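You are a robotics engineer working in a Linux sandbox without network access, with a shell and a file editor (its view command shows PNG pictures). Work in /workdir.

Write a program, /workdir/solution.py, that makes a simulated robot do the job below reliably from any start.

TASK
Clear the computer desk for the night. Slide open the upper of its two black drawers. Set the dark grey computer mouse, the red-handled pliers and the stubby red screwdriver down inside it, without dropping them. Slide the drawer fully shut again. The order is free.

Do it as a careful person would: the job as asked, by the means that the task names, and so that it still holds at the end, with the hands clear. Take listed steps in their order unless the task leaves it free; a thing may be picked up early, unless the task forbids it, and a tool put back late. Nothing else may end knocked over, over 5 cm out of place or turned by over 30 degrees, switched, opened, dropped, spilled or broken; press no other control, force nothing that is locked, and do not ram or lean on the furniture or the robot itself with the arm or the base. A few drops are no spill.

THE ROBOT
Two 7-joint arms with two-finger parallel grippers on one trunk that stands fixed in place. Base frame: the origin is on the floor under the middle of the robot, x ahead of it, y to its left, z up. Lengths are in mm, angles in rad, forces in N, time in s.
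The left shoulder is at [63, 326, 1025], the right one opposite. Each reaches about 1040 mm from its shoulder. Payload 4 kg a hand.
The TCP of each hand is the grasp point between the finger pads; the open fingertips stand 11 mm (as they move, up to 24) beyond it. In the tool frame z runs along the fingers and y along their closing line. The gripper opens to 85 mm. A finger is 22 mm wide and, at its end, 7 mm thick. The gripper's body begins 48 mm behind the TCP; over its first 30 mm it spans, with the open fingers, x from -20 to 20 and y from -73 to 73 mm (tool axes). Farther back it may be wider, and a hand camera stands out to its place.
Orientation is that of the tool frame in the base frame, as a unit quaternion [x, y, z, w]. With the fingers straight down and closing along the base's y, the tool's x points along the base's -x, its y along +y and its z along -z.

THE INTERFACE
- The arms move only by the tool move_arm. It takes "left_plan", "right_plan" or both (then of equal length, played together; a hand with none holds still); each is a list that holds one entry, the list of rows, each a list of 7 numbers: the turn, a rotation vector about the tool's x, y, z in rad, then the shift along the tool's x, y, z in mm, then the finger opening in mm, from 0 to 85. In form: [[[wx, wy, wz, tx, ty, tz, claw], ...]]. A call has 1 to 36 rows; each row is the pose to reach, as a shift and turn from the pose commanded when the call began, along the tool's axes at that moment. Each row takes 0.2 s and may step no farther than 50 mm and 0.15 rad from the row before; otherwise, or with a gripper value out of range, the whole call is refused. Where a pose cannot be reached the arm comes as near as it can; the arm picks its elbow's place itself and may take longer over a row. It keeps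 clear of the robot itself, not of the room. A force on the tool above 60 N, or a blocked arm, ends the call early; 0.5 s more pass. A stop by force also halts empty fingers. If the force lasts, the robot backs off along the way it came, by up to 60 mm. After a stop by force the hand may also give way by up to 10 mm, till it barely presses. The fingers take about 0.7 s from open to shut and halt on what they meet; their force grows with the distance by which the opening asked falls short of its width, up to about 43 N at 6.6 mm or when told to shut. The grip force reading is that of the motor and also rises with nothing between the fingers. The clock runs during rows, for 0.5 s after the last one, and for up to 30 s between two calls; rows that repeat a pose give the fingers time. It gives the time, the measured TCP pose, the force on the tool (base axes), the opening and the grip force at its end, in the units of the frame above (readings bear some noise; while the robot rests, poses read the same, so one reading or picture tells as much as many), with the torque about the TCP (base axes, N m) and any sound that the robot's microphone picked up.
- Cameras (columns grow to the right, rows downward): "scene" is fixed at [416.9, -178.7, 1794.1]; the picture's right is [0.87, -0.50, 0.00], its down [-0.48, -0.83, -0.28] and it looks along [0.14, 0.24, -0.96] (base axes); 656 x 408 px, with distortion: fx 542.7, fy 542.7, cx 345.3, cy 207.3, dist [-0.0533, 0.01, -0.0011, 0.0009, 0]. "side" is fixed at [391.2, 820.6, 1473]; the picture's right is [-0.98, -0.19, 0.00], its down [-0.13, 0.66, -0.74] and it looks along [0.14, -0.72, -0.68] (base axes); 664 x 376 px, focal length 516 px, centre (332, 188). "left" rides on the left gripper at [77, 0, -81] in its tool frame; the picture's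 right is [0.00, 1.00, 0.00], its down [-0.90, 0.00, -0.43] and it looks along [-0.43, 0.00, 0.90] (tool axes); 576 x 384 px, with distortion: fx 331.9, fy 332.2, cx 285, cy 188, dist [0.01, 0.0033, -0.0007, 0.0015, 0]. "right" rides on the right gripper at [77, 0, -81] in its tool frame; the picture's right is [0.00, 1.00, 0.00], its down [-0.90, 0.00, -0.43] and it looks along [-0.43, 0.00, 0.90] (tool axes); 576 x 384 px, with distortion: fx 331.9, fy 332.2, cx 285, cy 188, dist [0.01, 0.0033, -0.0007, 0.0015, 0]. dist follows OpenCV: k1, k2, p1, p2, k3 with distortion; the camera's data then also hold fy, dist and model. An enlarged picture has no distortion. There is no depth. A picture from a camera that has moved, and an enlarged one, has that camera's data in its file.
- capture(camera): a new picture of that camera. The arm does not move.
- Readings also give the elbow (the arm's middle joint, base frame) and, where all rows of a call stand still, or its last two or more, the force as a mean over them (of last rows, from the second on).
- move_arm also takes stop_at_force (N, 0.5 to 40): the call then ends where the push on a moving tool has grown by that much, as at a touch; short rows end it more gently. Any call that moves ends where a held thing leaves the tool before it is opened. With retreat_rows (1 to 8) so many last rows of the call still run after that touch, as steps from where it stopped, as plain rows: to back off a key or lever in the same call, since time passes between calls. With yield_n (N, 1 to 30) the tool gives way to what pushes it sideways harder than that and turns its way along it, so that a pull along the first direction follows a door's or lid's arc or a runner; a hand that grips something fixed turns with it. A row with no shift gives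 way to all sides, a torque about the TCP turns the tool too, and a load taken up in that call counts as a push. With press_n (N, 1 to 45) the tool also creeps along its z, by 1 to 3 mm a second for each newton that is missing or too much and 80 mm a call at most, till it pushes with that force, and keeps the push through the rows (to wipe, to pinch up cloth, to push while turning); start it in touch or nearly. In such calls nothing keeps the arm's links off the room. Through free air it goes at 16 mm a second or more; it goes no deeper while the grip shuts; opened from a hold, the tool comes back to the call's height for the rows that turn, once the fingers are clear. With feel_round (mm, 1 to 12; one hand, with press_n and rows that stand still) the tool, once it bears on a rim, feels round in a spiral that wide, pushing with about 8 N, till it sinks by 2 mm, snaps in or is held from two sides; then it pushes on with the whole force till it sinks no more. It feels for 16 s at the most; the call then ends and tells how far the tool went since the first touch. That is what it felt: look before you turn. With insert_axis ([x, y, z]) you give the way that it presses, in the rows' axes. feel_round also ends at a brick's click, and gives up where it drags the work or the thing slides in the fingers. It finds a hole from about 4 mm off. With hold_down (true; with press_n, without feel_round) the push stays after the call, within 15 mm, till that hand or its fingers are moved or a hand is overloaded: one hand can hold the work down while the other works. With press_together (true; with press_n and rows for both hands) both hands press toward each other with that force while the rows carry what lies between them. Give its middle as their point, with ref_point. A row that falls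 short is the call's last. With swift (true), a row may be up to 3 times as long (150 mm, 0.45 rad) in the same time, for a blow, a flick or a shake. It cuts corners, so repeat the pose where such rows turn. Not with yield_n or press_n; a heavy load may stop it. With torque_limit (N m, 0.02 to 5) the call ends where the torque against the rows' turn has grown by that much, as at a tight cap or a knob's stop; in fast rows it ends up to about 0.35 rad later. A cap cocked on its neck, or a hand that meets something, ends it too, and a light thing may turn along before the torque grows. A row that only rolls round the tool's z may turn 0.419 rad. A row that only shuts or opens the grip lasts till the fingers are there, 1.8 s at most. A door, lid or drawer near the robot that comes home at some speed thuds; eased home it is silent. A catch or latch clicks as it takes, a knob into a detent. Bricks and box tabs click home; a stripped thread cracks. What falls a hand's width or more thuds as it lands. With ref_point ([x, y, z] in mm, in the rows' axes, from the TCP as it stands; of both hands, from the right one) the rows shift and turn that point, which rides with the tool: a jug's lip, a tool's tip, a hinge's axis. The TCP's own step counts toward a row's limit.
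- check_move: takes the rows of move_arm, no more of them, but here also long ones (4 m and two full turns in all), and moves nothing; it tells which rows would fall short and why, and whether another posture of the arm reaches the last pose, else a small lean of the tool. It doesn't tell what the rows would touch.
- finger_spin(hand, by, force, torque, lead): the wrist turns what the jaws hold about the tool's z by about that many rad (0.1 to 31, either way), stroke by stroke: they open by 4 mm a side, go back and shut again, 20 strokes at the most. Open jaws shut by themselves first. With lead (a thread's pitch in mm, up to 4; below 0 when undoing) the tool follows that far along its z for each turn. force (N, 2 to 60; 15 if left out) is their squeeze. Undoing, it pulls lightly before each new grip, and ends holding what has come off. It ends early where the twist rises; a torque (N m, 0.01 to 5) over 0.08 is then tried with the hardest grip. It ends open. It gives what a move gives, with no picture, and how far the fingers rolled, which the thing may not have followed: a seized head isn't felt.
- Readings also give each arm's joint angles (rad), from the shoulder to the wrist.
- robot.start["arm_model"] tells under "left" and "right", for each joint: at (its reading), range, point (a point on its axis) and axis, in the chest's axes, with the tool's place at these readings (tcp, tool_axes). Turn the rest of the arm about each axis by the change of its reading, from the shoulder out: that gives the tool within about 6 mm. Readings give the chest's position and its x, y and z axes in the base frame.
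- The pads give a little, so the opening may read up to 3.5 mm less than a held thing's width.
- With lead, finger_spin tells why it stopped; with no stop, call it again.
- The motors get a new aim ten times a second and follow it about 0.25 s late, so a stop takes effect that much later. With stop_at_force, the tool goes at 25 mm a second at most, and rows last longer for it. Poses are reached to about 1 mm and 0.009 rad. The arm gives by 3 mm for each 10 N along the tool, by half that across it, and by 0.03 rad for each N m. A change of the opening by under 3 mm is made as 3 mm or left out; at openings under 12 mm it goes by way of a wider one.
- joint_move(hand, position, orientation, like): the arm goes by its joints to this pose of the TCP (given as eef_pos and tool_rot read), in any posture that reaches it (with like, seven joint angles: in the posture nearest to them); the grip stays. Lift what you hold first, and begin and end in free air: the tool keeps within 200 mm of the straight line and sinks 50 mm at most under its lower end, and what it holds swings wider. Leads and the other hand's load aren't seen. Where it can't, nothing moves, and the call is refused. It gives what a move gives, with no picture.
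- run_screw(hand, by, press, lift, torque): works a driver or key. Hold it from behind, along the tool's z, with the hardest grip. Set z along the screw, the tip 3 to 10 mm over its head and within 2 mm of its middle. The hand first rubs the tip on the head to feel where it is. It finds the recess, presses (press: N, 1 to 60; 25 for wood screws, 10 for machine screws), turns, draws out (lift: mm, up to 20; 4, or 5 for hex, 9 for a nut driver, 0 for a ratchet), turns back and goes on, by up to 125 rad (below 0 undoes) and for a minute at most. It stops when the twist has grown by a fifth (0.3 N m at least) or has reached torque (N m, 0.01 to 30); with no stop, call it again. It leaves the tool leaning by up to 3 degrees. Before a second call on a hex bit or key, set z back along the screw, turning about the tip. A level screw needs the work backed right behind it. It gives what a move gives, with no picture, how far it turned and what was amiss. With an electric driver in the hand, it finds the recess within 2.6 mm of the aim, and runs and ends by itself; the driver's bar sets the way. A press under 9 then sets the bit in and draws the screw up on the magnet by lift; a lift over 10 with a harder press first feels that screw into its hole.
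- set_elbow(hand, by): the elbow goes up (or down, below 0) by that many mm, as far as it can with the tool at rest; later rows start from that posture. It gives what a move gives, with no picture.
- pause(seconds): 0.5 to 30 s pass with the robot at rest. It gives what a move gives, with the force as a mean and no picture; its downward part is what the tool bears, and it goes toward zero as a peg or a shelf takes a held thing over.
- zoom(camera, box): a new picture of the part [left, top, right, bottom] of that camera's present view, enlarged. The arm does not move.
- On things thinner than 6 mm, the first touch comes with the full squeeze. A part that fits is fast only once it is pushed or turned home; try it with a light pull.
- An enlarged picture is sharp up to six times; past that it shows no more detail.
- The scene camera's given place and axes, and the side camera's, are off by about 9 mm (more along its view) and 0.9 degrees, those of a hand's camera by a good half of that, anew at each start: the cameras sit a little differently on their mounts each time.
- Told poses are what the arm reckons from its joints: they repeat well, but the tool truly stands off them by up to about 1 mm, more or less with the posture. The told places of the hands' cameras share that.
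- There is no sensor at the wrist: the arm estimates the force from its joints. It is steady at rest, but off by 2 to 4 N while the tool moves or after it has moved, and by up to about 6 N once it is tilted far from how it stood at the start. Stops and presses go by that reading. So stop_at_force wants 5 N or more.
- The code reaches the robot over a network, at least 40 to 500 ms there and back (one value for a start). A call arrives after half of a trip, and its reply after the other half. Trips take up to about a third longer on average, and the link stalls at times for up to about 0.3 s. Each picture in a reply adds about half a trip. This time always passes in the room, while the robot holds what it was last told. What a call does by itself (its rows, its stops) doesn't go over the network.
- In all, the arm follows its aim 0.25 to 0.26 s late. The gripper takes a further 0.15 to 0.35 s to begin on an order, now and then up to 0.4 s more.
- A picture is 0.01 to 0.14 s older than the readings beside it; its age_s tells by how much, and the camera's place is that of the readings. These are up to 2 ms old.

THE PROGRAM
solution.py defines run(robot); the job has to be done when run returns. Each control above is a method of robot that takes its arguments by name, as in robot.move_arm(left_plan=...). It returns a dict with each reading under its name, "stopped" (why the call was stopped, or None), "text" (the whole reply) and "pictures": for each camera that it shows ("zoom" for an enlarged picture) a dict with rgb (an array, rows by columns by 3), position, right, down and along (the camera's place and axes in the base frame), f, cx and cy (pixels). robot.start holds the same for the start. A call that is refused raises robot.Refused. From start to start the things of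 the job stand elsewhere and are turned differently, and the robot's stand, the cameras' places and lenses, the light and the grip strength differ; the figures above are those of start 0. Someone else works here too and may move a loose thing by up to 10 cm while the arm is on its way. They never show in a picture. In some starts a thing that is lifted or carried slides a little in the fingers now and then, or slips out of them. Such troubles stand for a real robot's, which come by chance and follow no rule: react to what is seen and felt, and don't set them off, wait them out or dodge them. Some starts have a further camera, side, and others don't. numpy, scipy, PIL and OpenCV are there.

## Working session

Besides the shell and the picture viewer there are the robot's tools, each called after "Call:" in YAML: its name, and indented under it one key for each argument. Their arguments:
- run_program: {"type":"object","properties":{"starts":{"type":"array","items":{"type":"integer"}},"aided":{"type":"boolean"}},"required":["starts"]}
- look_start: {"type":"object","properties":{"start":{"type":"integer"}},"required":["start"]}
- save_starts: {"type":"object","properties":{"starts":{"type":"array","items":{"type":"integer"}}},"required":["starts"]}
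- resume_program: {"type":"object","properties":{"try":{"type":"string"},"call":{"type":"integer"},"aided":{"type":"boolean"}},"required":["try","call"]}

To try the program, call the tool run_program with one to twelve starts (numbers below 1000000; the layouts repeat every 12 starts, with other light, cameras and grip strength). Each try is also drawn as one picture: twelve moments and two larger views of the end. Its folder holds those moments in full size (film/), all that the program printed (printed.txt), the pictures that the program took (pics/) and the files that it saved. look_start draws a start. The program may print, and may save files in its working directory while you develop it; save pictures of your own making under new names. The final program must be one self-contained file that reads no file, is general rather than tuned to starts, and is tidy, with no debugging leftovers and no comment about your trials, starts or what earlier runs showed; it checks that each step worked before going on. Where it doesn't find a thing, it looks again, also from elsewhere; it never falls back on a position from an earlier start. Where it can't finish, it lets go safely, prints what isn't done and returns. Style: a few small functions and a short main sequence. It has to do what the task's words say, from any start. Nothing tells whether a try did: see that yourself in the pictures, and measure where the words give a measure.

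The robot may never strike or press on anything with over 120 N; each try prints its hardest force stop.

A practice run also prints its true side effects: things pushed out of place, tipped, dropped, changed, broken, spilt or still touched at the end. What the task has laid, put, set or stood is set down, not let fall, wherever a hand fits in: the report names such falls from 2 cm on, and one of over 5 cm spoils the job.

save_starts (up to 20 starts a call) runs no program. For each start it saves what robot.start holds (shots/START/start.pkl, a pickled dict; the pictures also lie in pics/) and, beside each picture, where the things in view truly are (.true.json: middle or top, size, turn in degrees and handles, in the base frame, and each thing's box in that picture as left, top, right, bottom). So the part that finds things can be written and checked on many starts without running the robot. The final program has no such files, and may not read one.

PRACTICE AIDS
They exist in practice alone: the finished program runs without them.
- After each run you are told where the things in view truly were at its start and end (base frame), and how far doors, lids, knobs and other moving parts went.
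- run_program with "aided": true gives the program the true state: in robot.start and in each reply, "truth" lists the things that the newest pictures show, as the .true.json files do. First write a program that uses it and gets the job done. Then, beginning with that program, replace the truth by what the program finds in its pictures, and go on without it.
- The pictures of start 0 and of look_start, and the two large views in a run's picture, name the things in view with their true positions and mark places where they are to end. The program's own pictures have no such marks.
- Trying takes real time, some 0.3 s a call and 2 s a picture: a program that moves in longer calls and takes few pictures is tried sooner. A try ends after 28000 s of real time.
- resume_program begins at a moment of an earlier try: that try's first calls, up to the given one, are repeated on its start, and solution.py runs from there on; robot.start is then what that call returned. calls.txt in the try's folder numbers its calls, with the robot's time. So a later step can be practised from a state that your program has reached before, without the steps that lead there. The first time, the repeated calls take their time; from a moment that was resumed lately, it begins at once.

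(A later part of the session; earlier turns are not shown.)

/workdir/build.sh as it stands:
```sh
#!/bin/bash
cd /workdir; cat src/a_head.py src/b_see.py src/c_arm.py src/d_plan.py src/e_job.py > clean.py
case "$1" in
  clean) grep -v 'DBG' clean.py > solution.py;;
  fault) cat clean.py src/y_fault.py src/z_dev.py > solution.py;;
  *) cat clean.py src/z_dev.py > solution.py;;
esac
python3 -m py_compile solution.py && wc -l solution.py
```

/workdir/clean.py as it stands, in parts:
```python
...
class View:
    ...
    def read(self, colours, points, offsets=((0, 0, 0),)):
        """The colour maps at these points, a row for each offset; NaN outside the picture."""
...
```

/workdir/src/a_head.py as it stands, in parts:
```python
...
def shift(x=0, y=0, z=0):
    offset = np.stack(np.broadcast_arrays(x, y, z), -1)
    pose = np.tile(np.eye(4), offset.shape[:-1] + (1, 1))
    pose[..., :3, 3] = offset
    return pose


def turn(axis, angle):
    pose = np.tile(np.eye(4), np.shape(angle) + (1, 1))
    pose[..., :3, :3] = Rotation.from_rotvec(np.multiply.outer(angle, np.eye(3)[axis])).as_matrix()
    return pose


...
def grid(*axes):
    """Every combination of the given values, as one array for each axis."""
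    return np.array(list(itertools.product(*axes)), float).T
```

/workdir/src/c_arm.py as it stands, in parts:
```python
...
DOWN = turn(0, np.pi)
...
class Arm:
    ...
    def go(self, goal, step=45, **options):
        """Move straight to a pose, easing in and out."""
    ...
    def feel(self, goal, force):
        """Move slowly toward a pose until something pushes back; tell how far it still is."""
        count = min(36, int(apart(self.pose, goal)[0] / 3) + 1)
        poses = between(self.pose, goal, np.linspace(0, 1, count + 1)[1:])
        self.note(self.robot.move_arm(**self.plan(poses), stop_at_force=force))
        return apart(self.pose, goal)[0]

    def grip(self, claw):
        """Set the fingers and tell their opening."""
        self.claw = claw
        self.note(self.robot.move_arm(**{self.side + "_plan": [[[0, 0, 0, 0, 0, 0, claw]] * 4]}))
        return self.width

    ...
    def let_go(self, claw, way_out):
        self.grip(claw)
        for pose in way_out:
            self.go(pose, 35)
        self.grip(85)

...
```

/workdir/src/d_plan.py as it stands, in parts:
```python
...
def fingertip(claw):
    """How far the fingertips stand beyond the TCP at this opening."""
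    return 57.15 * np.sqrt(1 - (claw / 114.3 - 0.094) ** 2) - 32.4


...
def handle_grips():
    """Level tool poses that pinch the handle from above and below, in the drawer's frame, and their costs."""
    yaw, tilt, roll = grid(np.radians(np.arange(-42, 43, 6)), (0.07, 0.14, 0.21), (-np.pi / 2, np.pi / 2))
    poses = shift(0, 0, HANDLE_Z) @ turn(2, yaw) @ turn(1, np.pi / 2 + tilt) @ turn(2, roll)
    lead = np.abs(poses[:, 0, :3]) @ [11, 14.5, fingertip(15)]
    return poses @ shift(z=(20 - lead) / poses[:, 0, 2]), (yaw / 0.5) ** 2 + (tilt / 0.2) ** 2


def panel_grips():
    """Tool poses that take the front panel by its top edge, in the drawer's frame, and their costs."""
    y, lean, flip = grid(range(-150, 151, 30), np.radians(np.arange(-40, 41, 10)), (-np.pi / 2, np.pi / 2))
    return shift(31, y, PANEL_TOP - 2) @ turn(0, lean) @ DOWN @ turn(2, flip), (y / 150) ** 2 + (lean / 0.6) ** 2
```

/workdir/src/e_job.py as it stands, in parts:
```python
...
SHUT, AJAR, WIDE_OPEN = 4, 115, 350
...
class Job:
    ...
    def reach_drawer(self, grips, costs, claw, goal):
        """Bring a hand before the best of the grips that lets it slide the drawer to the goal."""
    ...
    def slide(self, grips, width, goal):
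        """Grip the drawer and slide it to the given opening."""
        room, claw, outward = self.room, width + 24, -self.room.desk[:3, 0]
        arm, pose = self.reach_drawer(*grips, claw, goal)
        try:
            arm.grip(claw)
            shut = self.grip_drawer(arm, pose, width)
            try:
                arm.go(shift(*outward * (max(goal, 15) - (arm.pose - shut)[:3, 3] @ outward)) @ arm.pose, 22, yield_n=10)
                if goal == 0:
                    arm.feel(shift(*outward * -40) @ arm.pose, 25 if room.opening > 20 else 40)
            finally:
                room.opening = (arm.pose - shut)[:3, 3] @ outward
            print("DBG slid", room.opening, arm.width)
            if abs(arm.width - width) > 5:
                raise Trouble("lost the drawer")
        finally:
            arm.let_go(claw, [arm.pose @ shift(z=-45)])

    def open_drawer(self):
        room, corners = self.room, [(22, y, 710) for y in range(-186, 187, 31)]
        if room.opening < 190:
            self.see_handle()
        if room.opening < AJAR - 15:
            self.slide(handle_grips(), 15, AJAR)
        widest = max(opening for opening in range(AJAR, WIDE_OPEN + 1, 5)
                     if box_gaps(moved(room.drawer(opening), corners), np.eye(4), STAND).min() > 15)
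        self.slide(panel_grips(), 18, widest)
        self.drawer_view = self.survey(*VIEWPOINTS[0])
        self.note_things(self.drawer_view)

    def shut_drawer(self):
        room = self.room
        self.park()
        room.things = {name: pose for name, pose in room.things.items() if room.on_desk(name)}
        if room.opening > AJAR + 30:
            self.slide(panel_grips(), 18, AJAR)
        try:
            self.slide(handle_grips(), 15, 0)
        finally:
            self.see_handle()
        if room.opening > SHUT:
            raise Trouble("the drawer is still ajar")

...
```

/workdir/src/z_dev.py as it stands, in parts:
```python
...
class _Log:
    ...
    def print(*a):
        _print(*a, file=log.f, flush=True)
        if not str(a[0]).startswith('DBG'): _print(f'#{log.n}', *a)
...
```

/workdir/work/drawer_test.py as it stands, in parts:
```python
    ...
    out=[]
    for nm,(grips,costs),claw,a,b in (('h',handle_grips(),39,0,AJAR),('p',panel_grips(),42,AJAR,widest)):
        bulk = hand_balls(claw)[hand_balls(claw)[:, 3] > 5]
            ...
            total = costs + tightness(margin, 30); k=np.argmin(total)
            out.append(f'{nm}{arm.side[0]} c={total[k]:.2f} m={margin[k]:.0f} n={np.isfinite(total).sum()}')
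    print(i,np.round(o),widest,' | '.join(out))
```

```bash
cd /workdir; python3 - <<'E'
def sub(f,a,b):
    s=open(f).read(); assert s.count(a)==1,(f,a,s.count(a)); open(f,'w').write(s.replace(a,b))
s=open('src/d_plan.py').read()
s+='''

def push_poses():
    """Tool poses that set the shut fingertips on the front panel, in the drawer's frame, and their costs."""
    y, yaw, lean = grid(range(-120, 121, 40), np.radians(np.arange(-30, 31, 10)), (0.9, 1.05, 1.2))
    poses = shift(22, y, 630) @ turn(2, yaw) @ turn(1, -lean) @ DOWN
    lead = np.abs(poses[:, 0, :3]) @ [11, 7, fingertip(0)]
    return poses @ shift(z=-lead / poses[:, 0, 2]), (y / 150) ** 2 + (yaw / 0.5) ** 2 + (lean - 1.05) ** 2
'''
open('src/d_plan.py','w').write(s)
sub('src/e_job.py','''            try:
                arm.go(shift(*outward * (max(goal, 15) - (arm.pose - shut)[:3, 3] @ outward)) @ arm.pose, 22, yield_n=10)
                if goal == 0:
                    arm.feel(shift(*outward * -40) @ arm.pose, 25 if room.opening > 20 else 40)
            finally:''','''            try:
                arm.go(shift(*outward * (goal - (arm.pose - shut)[:3, 3] @ outward)) @ arm.pose, 22, yield_n=10)
            finally:''')
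sub('src/e_job.py','''    def open_drawer(self):''','''    def push_home(self):
        """Push the drawer shut with the fingertips, its last bit slowly."""
        room, inward = self.room, self.room.desk[:3, 0]
        arm, pose = self.reach_drawer(*push_poses(), 0, 0)
        shut = shift(*inward * room.opening) @ pose
        try:
            arm.grip(0)
            arm.feel(pose, 8)
            if room.opening > 20:
                arm.go(shift(*inward * -20) @ shut, 22)
            arm.feel(shift(*inward * 25) @ shut, 30)
        finally:
            room.opening = min(room.opening, (shut - arm.pose)[:3, 3] @ inward)
            print("DBG pushed", room.opening)
            arm.let_go(0, [arm.pose @ shift(z=-45)])

    def open_drawer(self):''')
sub('src/e_job.py','            self.slide(handle_grips(), 15, 0)\n','            self.push_home()\n')
sub('work/drawer_test.py',"('p',panel_grips(),42,AJAR,widest))","('s',push_poses(),0,AJAR,0))")
sub('work/drawer_test.py',"n={np.isfinite(total).sum()}'","n={np.isfinite(total).sum()} z={grips[k][:3,2].round(2)} y={grips[k][1,3]:.0f}'")
sub('work/sum.sh','slid|','slid|pushed|')
E
./build.sh; python3 work/drawer_test.py 0 1 3 4 5 7
```

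```text
911 solution.py
0 [731.  93.] 350 hl c=0.15 m=27 n=74 z=[ 1.    0.   -0.07] y=0 | hr c=0.18 m=28 n=58 z=[ 0.99  0.1  -0.07] y=-1 | sl c=0.00 m=32 n=147 z=[ 0.87 -0.   -0.5 ] y=0 | sr c=0.00 m=32 n=122 z=[ 0.87 -0.   -0.5 ] y=0
1 [781.  43.] 350 hl c=0.12 m=35 n=70 z=[ 1.    0.   -0.07] y=0 | hr c=0.12 m=35 n=58 z=[ 1.    0.   -0.07] y=0 | sl c=0.00 m=32 n=137 z=[ 0.87 -0.   -0.5 ] y=0 | sr c=0.00 m=32 n=124 z=[ 0.87 -0.   -0.5 ] y=0
3 [781.  -7.] 350 hl c=0.12 m=35 n=62 z=[ 1.    0.   -0.07] y=0 | hr c=0.12 m=35 n=68 z=[ 1.    0.   -0.07] y=0 | sl c=0.00 m=32 n=129 z=[ 0.87 -0.   -0.5 ] y=0 | sr c=0.00 m=32 n=134 z=[ 0.87 -0.   -0.5 ] y=0
4 [781.  93.] 350 hl c=0.12 m=31 n=76 z=[ 1.    0.   -0.07] y=0 | hr c=0.20 m=26 n=52 z=[ 0.99  0.1  -0.07] y=-1 | sl c=0.00 m=32 n=143 z=[ 0.87 -0.   -0.5 ] y=0 | sr c=0.00 m=32 n=110 z=[ 0.87 -0.   -0.5 ] y=0
5 [731.  43.] 350 hl c=0.12 m=35 n=74 z=[ 1.    0.   -0.07] y=0 | hr c=0.13 m=28 n=64 z=[ 1.    0.   -0.07] y=0 | sl c=0.00 m=32 n=143 z=[ 0.87 -0.   -0.5 ] y=0 | sr c=0.00 m=32 n=134 z=[ 0.87 -0.   -0.5 ] y=0
7 [522. 512.] 310 hl c=0.30 m=36 n=42 z=[ 0.98  0.21 -0.07] y=-2 | hr c=inf m=-206 n=0 z=[ 0.74 -0.67 -0.07] y=6 | sl c=0.12 m=29 n=66 z=[ 0.85  0.15 -0.5 ] y=-5 | sr c=0.56 m=22 n=29 z=[ 0.92  0.16 -0.36] y=-85
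```

Call:
run_program:
  starts: [312,313,314,315,316,317,318,319,320,321,322,323]

```text
start 312: the program ran to its end; ended at 363 s after 148 calls; force stops 0; side effects: none; picture: runs/015_start312/film.png
truly, at the start (base frame, mm): desk upper drawer middle [902.0, 95.0, 542.0], slid to 0.0 (shut 0.0, open 362.0); computer mouse middle [820.0, 20.0, 770.0], turned 0.0 degrees; pliers middle [836.0, 126.0, 762.0], turned 0.0 degrees; stubby screwdriver middle [893.0, -50.0, 769.0], turned 168.0 degrees
truly, at the end (base frame, mm): desk upper drawer middle [902.0, 95.0, 542.0], slid to 0.0 (shut 0.0, open 362.0); computer mouse middle [995.0, 197.0, 495.0], turned 48.0 degrees; pliers middle [972.0, 84.0, 492.0], turned -15.0 degrees; stubby screwdriver middle [1094.0, 32.0, 486.0], turned 156.0 degrees; computer power button middle [904.0, 697.0, 1085.0], slid to -0.0 (shut 0.0, open 3.0)
truly, parts that move: desk upper drawer slides from 0 (shut) to 362 (open) mm: 0 at the start, 0 to 342.8 on the way, 0 at the end; computer power button slides from 0 (shut) to 3 (open) mm: -0 at the start, -0 to -0 on the way, -0 at the end; pliers' moving handle turns from 0 (shut) to 25 (open) degrees: -0 at the start, -0 to 0.4 on the way, 0.2 at the end; keyboard enter key slides from 0 (shut) to 3 (open) mm: -0 at the start, -0 to -0 on the way, -0 at the end; desk lower drawer slides from 0 (shut) to 362 (open) mm: 0 at the start, 0 to 0 on the way, 0 at the end
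#148 Done.
#148 cpu 21

start 313: the program ran to its end; ended at 361 s after 145 calls; force stops 0; side effects: none; picture: runs/015_start313/film.png
truly, at the start (base frame, mm): desk upper drawer middle [952.0, 45.0, 542.0], slid to 0.0 (shut 0.0, open 362.0); computer mouse middle [870.0, -30.0, 770.0], turned 0.0 degrees; pliers middle [886.0, 76.0, 762.0], turned 0.0 degrees; stubby screwdriver middle [918.0, -133.0, 769.0], turned -169.0 degrees; keyboard enter key middle [924.0, 311.0, 774.0], slid to -0.0 (shut 0.0, open 3.0)
truly, at the end (base frame, mm): desk upper drawer middle [952.0, 45.0, 542.0], slid to 0.0 (shut 0.0, open 362.0); computer mouse middle [1123.0, -19.0, 496.0], turned -7.0 degrees; pliers middle [1092.0, 136.0, 489.0], turned 17.0 degrees; stubby screwdriver middle [948.0, 99.0, 499.0], turned -102.0 degrees
truly, parts that move: desk upper drawer slides from 0 (shut) to 362 (open) mm: 0 at the start, 0 to 340.5 on the way, 0 at the end; keyboard enter key slides from 0 (shut) to 3 (open) mm: -0 at the start, -0 to -0 on the way, -0 at the end; pliers' moving handle turns from 0 (shut) to 25 (open) degrees: -0 at the start, -0 to 0.4 on the way, 0.2 at the end; desk lower drawer slides from 0 (shut) to 362 (open) mm: 0 at the start, 0 to 0 on the way, 0 at the end; monitor power button slides from 0 (shut) to 3 (open) mm: -0 at the start, -0 to -0 on the way, -0 at the end
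#145 Done.
#145 cpu 18

start 314: the program ran to its end; ended at 324 s after 145 calls; force stops 0; side effects: none; picture: runs/015_start314/film.png
truly, at the start (base frame, mm): desk upper drawer middle [952.0, 45.0, 542.0], slid to 0.0 (shut 0.0, open 362.0); computer mouse middle [870.0, -30.0, 770.0], turned 0.0 degrees; pliers middle [886.0, 76.0, 762.0], turned 0.0 degrees; stubby screwdriver middle [844.0, -122.0, 769.0], turned 174.0 degrees
truly, at the end (base frame, mm): desk upper drawer middle [952.0, 45.0, 542.0], slid to 0.0 (shut 0.0, open 362.0); computer mouse middle [1122.0, -13.0, 496.0], turned -7.0 degrees; pliers middle [1097.0, 154.0, 484.0], turned 25.0 degrees; stubby screwdriver middle [919.0, -49.0, 487.0], turned 125.0 degrees
truly, parts that move: desk upper drawer slides from 0 (shut) to 362 (open) mm: 0 at the start, 0 to 346.4 on the way, 0 at the end; pliers' moving handle turns from 0 (shut) to 25 (open) degrees: -0 at the start, -0 to 0.1 on the way, 0.1 at the end; desk lower drawer slides from 0 (shut) to 362 (open) mm: 0 at the start, 0 to 0 on the way, 0 at the end; keyboard enter key slides from 0 (shut) to 3 (open) mm: -0 at the start, -0 to -0 on the way, -0 at the end; monitor power button slides from 0 (shut) to 3 (open) mm: -0 at the start, -0 to -0 on the way, -0 at the end
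#145 Done.
#145 cpu 18

start 315: the program ran to its end; ended at 393 s after 167 calls; force stops 0; side effects: none; picture: runs/015_start315/film.png
truly, at the start (base frame, mm): desk upper drawer middle [952.0, -5.0, 542.0], slid to 0.0 (shut 0.0, open 362.0); computer mouse middle [870.0, -80.0, 770.0], turned 0.0 degrees; pliers middle [886.0, 26.0, 762.0], turned 0.0 degrees; stubby screwdriver middle [982.0, -172.0, 769.0], turned 78.0 degrees
truly, at the end (base frame, mm): desk upper drawer middle [952.0, -5.0, 542.0], slid to 0.0 (shut 0.0, open 362.0); computer mouse middle [1122.0, -60.0, 496.0], turned -7.0 degrees; pliers middle [1096.0, 104.0, 484.0], turned 25.0 degrees; stubby screwdriver middle [969.0, 74.0, 499.0], turned 55.0 degrees
truly, parts that move: desk upper drawer slides from 0 (shut) to 362 (open) mm: 0 at the start, 0 to 346.4 on the way, 0 at the end; pliers' moving handle turns from 0 (shut) to 25 (open) degrees: -0 at the start, -0 to -0 on the way, 0 at the end; desk lower drawer slides from 0 (shut) to 362 (open) mm: 0 at the start, 0 to 0 on the way, 0 at the end; keyboard enter key slides from 0 (shut) to 3 (open) mm: -0 at the start, -0 to -0 on the way, -0 at the end
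#167 Done.
#167 cpu 20

start 316: the program ran to its end; ended at 326 s after 145 calls; force stops 0; side effects: none; picture: runs/015_start316/film.png
truly, at the start (base frame, mm): desk upper drawer middle [952.0, 95.0, 542.0], slid to 0.0 (shut 0.0, open 362.0); computer mouse middle [870.0, 20.0, 770.0], turned 0.0 degrees; pliers middle [886.0, 126.0, 762.0], turned 0.0 degrees; stubby screwdriver middle [916.0, -62.0, 769.0], turned 28.0 degrees; keyboard enter key middle [924.0, 361.0, 774.0], slid to -0.0 (shut 0.0, open 3.0); computer keyboard middle [913.0, 413.0, 765.0], turned -92.0 degrees
truly, at the end (base frame, mm): desk upper drawer middle [952.0, 95.0, 542.0], slid to 0.0 (shut 0.0, open 362.0); computer mouse middle [1122.0, 40.0, 495.0], turned -17.0 degrees; pliers middle [1097.0, 200.0, 484.0], turned 32.0 degrees; stubby screwdriver middle [970.0, 177.0, 499.0], turned 64.0 degrees
truly, parts that move: desk upper drawer slides from 0 (shut) to 362 (open) mm: 0 at the start, 0 to 342.1 on the way, 0 at the end; keyboard enter key slides from 0 (shut) to 3 (open) mm: -0 at the start, -0 to -0 on the way, -0 at the end; pliers' moving handle turns from 0 (shut) to 25 (open) degrees: -0 at the start, -0 to -0 on the way, 0 at the end; desk lower drawer slides from 0 (shut) to 362 (open) mm: 0 at the start, 0 to 0 on the way, 0 at the end; monitor power button slides from 0 (shut) to 3 (open) mm: -0 at the start, -0 to -0 on the way, -0 at the end
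#145 Done.
#145 cpu 18

start 317: the program ran to its end; ended at 346 s after 148 calls; force stops 0; side effects: none; picture: runs/015_start317/film.png
truly, at the start (base frame, mm): desk upper drawer middle [902.0, 45.0, 542.0], slid to 0.0 (shut 0.0, open 362.0); computer mouse middle [820.0, -30.0, 770.0], turned 0.0 degrees; pliers middle [836.0, 76.0, 762.0], turned 0.0 degrees; stubby screwdriver middle [808.0, -122.0, 769.0], turned 9.0 degrees
truly, at the end (base frame, mm): desk upper drawer middle [902.0, 45.0, 542.0], slid to 0.0 (shut 0.0, open 362.0); computer mouse middle [1015.0, 105.0, 495.0], turned 3.0 degrees; pliers middle [973.0, 37.0, 492.0], turned -15.0 degrees; stubby screwdriver middle [900.0, 140.0, 499.0], turned 32.0 degrees
truly, parts that move: desk upper drawer slides from 0 (shut) to 362 (open) mm: 0 at the start, 0 to 342.4 on the way, 0 at the end; pliers' moving handle turns from 0 (shut) to 25 (open) degrees: -0 at the start, -0 to 0.1 on the way, 0 at the end; keyboard enter key slides from 0 (shut) to 3 (open) mm: -0 at the start, -0 to -0 on the way, -0 at the end; desk lower drawer slides from 0 (shut) to 362 (open) mm: 0 at the start, 0 to 0 on the way, 0 at the end; monitor power button slides from 0 (shut) to 3 (open) mm: -0 at the start, -0 to -0 on the way, -0 at the end
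#148 Done.
#148 cpu 19

start 318: the program ran to its end; ended at 340 s after 148 calls; force stops 0; side effects: none; picture: runs/015_start318/film.png
truly, at the start (base frame, mm): desk upper drawer middle [902.0, 45.0, 542.0], slid to 0.0 (shut 0.0, open 362.0); computer mouse middle [820.0, -30.0, 770.0], turned 0.0 degrees; pliers middle [836.0, 76.0, 762.0], turned 0.0 degrees; stubby screwdriver middle [813.0, -113.0, 769.0], turned -145.0 degrees
truly, at the end (base frame, mm): desk upper drawer middle [902.0, 45.0, 542.0], slid to 0.0 (shut 0.0, open 362.0); computer mouse middle [1033.0, 132.0, 487.0], turned 30.0 degrees; pliers middle [976.0, 48.0, 492.0], turned -23.0 degrees; stubby screwdriver middle [859.0, 140.0, 486.0], turned -153.0 degrees
truly, parts that move: desk upper drawer slides from 0 (shut) to 362 (open) mm: 0 at the start, 0 to 341.9 on the way, 0 at the end; pliers' moving handle turns from 0 (shut) to 25 (open) degrees: -0 at the start, -0 to -0 on the way, -0 at the end; keyboard enter key slides from 0 (shut) to 3 (open) mm: -0 at the start, -0 to -0 on the way, -0 at the end; desk lower drawer slides from 0 (shut) to 362 (open) mm: 0 at the start, 0 to 0 on the way, 0 at the end
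#148 Done.
#148 cpu 19

start 319: the program ran to its end; ended at 360 s after 153 calls; force stops 0; side effects: none; picture: runs/015_start319/film.png
truly, at the start (base frame, mm): desk upper drawer middle [641.0, 634.0, 542.0], slid to 0.0 (shut 0.0, open 362.0); computer mouse middle [637.0, 523.0, 770.0], turned 45.0 degrees; pliers middle [847.0, 602.0, 759.0], turned -153.0 degrees; stubby screwdriver middle [700.0, 474.0, 769.0], turned 45.0 degrees; loose cable tie middle [580.0, 550.0, 754.0]; mouse mat middle [664.0, 551.0, 751.0], turned 45.0 degrees; keyboard enter key middle [433.0, 803.0, 774.0], slid to -0.0 (shut 0.0, open 3.0); loose cable tie middle [645.0, 680.0, 754.0]; loose cable tie middle [675.0, 636.0, 754.0]
truly, at the end (base frame, mm): desk upper drawer middle [641.0, 634.0, 542.0], slid to 0.0 (shut 0.0, open 362.0); computer mouse middle [598.0, 673.0, 500.0], turned 54.0 degrees; pliers middle [700.0, 623.0, 492.0], turned -138.0 degrees; stubby screwdriver middle [676.0, 544.0, 486.0], turned -26.0 degrees; loose cable tie middle [580.0, 550.0, 754.0]; mouse mat middle [664.0, 551.0, 751.0], turned 45.0 degrees; loose cable tie middle [675.0, 636.0, 754.0]; loose cable tie middle [645.0, 681.0, 754.0]; keyboard enter key middle [433.0, 803.0, 774.0], slid to -0.0 (shut 0.0, open 3.0); loose data lead middle [512.0, 843.0, 778.0]; computer keyboard middle [389.0, 832.0, 765.0], turned -47.0 degrees; video plug middle [542.0, 876.0, 758.0], turned 15.0 degrees
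truly, parts that move: desk upper drawer slides from 0 (shut) to 362 (open) mm: 0 at the start, 0 to 304.7 on the way, 0 at the end; keyboard enter key slides from 0 (shut) to 3 (open) mm: -0 at the start, -0 to -0 on the way, -0 at the end; pliers' moving handle turns from 0 (shut) to 25 (open) degrees: -0 at the start, -0 to -0 on the way, 0 at the end; desk lower drawer slides from 0 (shut) to 362 (open) mm: 0 at the start, 0 to 0 on the way, 0 at the end
#153 Done.
#153 cpu 21

start 320: the program ran to its end; ended at 389 s after 145 calls; force stops 0; side effects: none; picture: runs/015_start320/film.png
truly, at the start (base frame, mm): desk upper drawer middle [952.0, 45.0, 542.0], slid to 0.0 (shut 0.0, open 362.0); computer mouse middle [870.0, -30.0, 770.0], turned 0.0 degrees; pliers middle [886.0, 76.0, 762.0], turned 0.0 degrees; stubby screwdriver middle [957.0, -115.0, 769.0], turned -28.0 degrees
truly, at the end (base frame, mm): desk upper drawer middle [952.0, 45.0, 542.0], slid to 0.0 (shut 0.0, open 362.0); computer mouse middle [1124.0, -13.0, 495.0], turned -6.0 degrees; pliers middle [1098.0, 142.0, 479.0], turned 8.0 degrees; stubby screwdriver middle [1186.0, 46.0, 486.0], turned -22.0 degrees
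truly, parts that move: desk upper drawer slides from 0 (shut) to 362 (open) mm: 0 at the start, 0 to 341.2 on the way, 0 at the end; pliers' moving handle turns from 0 (shut) to 25 (open) degrees: -0 at the start, -0 to -0 on the way, 0 at the end; desk lower drawer slides from 0 (shut) to 362 (open) mm: 0 at the start, 0 to 0 on the way, 0 at the end; keyboard enter key slides from 0 (shut) to 3 (open) mm: -0 at the start, -0 to -0 on the way, -0 at the end
#145 Done.
#145 cpu 17

start 321: the program ran to its end; ended at 400 s after 176 calls; force stops 0; side effects: none; picture: runs/015_start321/film.png
truly, at the start (base frame, mm): desk upper drawer middle [952.0, 95.0, 542.0], slid to 0.0 (shut 0.0, open 362.0); computer mouse middle [870.0, 20.0, 770.0], turned 0.0 degrees; pliers middle [886.0, 126.0, 762.0], turned 0.0 degrees; stubby screwdriver middle [929.0, -68.0, 769.0], turned -92.0 degrees
truly, at the end (base frame, mm): desk upper drawer middle [952.0, 95.0, 542.0], slid to 0.0 (shut 0.0, open 362.0); computer mouse middle [1120.0, 36.0, 496.0], turned -7.0 degrees; pliers middle [1095.0, 197.0, 485.0], turned 33.0 degrees; stubby screwdriver middle [951.0, 149.0, 499.0], turned -89.0 degrees
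truly, parts that move: desk upper drawer slides from 0 (shut) to 362 (open) mm: 0 at the start, 0 to 348 on the way, 0 at the end; pliers' moving handle turns from 0 (shut) to 25 (open) degrees: -0 at the start, -0 to 0.1 on the way, 0.1 at the end; desk lower drawer slides from 0 (shut) to 362 (open) mm: 0 at the start, 0 to 0 on the way, 0 at the end; keyboard enter key slides from 0 (shut) to 3 (open) mm: -0 at the start, -0 to -0 on the way, -0 at the end; monitor power button slides from 0 (shut) to 3 (open) mm: -0 at the start, -0 to -0 on the way, -0 at the end
#22 open_drawer: it found no way there; nothing moved
#176 Done.
#176 cpu 19

start 322: the program ran to its end; ended at 394 s after 170 calls; force stops 0; side effects: none; picture: runs/015_start322/film.png
truly, at the start (base frame, mm): desk upper drawer middle [902.0, 45.0, 542.0], slid to 0.0 (shut 0.0, open 362.0); computer mouse middle [820.0, -30.0, 770.0], turned 0.0 degrees; pliers middle [836.0, 76.0, 762.0], turned 0.0 degrees; stubby screwdriver middle [862.0, -121.0, 769.0], turned -83.0 degrees; loose cable tie middle [799.0, 29.0, 754.0]; pliers' moving handle middle [817.0, 21.0, 764.0], turned to -0.0 degrees (shut 0.0, open 25.0); mouse mat middle [859.0, -30.0, 751.0], turned 0.0 degrees
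truly, at the end (base frame, mm): desk upper drawer middle [902.0, 45.0, 542.0], slid to 0.0 (shut 0.0, open 362.0); computer mouse middle [1013.0, 111.0, 495.0], turned 1.0 degrees; pliers middle [971.0, 44.0, 492.0], turned -16.0 degrees; stubby screwdriver middle [1047.0, 31.0, 486.0], turned -59.0 degrees
truly, parts that move: desk upper drawer slides from 0 (shut) to 362 (open) mm: 0 at the start, 0 to 345.3 on the way, 0 at the end; pliers' moving handle turns from 0 (shut) to 25 (open) degrees: -0 at the start, -0 to -0 on the way, 0 at the end; keyboard enter key slides from 0 (shut) to 3 (open) mm: -0 at the start, -0 to -0 on the way, -0 at the end; desk lower drawer slides from 0 (shut) to 362 (open) mm: 0 at the start, 0 to 0 on the way, 0 at the end; monitor power button slides from 0 (shut) to 3 (open) mm: -0 at the start, -0 to -0 on the way, -0 at the end
#170 Done.
#170 cpu 22

start 323: the program ran to its end; ended at 369 s after 145 calls; force stops 0; side effects: none; picture: runs/015_start323/film.png
truly, at the start (base frame, mm): desk upper drawer middle [952.0, 45.0, 542.0], slid to 0.0 (shut 0.0, open 362.0); computer mouse middle [870.0, -30.0, 770.0], turned 0.0 degrees; pliers middle [886.0, 76.0, 762.0], turned 0.0 degrees; stubby screwdriver middle [850.0, -119.0, 769.0], turned 130.0 degrees
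truly, at the end (base frame, mm): desk upper drawer middle [952.0, 45.0, 542.0], slid to 0.0 (shut 0.0, open 362.0); computer mouse middle [1128.0, 15.0, 494.0], turned 8.0 degrees; pliers middle [1098.0, 157.0, 484.0], turned 25.0 degrees; stubby screwdriver middle [914.0, -34.0, 489.0], turned 82.0 degrees
truly, parts that move: desk upper drawer slides from 0 (shut) to 362 (open) mm: 0 at the start, 0 to 340.9 on the way, 0 at the end; pliers' moving handle turns from 0 (shut) to 25 (open) degrees: -0 at the start, -0 to 0.1 on the way, 0.1 at the end; desk lower drawer slides from 0 (shut) to 362 (open) mm: 0 at the start, 0 to 0 on the way, 0 at the end; keyboard enter key slides from 0 (shut) to 3 (open) mm: -0 at the start, -0 to -0 on the way, -0 at the end; monitor power button slides from 0 (shut) to 3 (open) mm: -0 at the start, -0 to -0 on the way, -0 at the end
#145 Done.
#145 cpu 17
```

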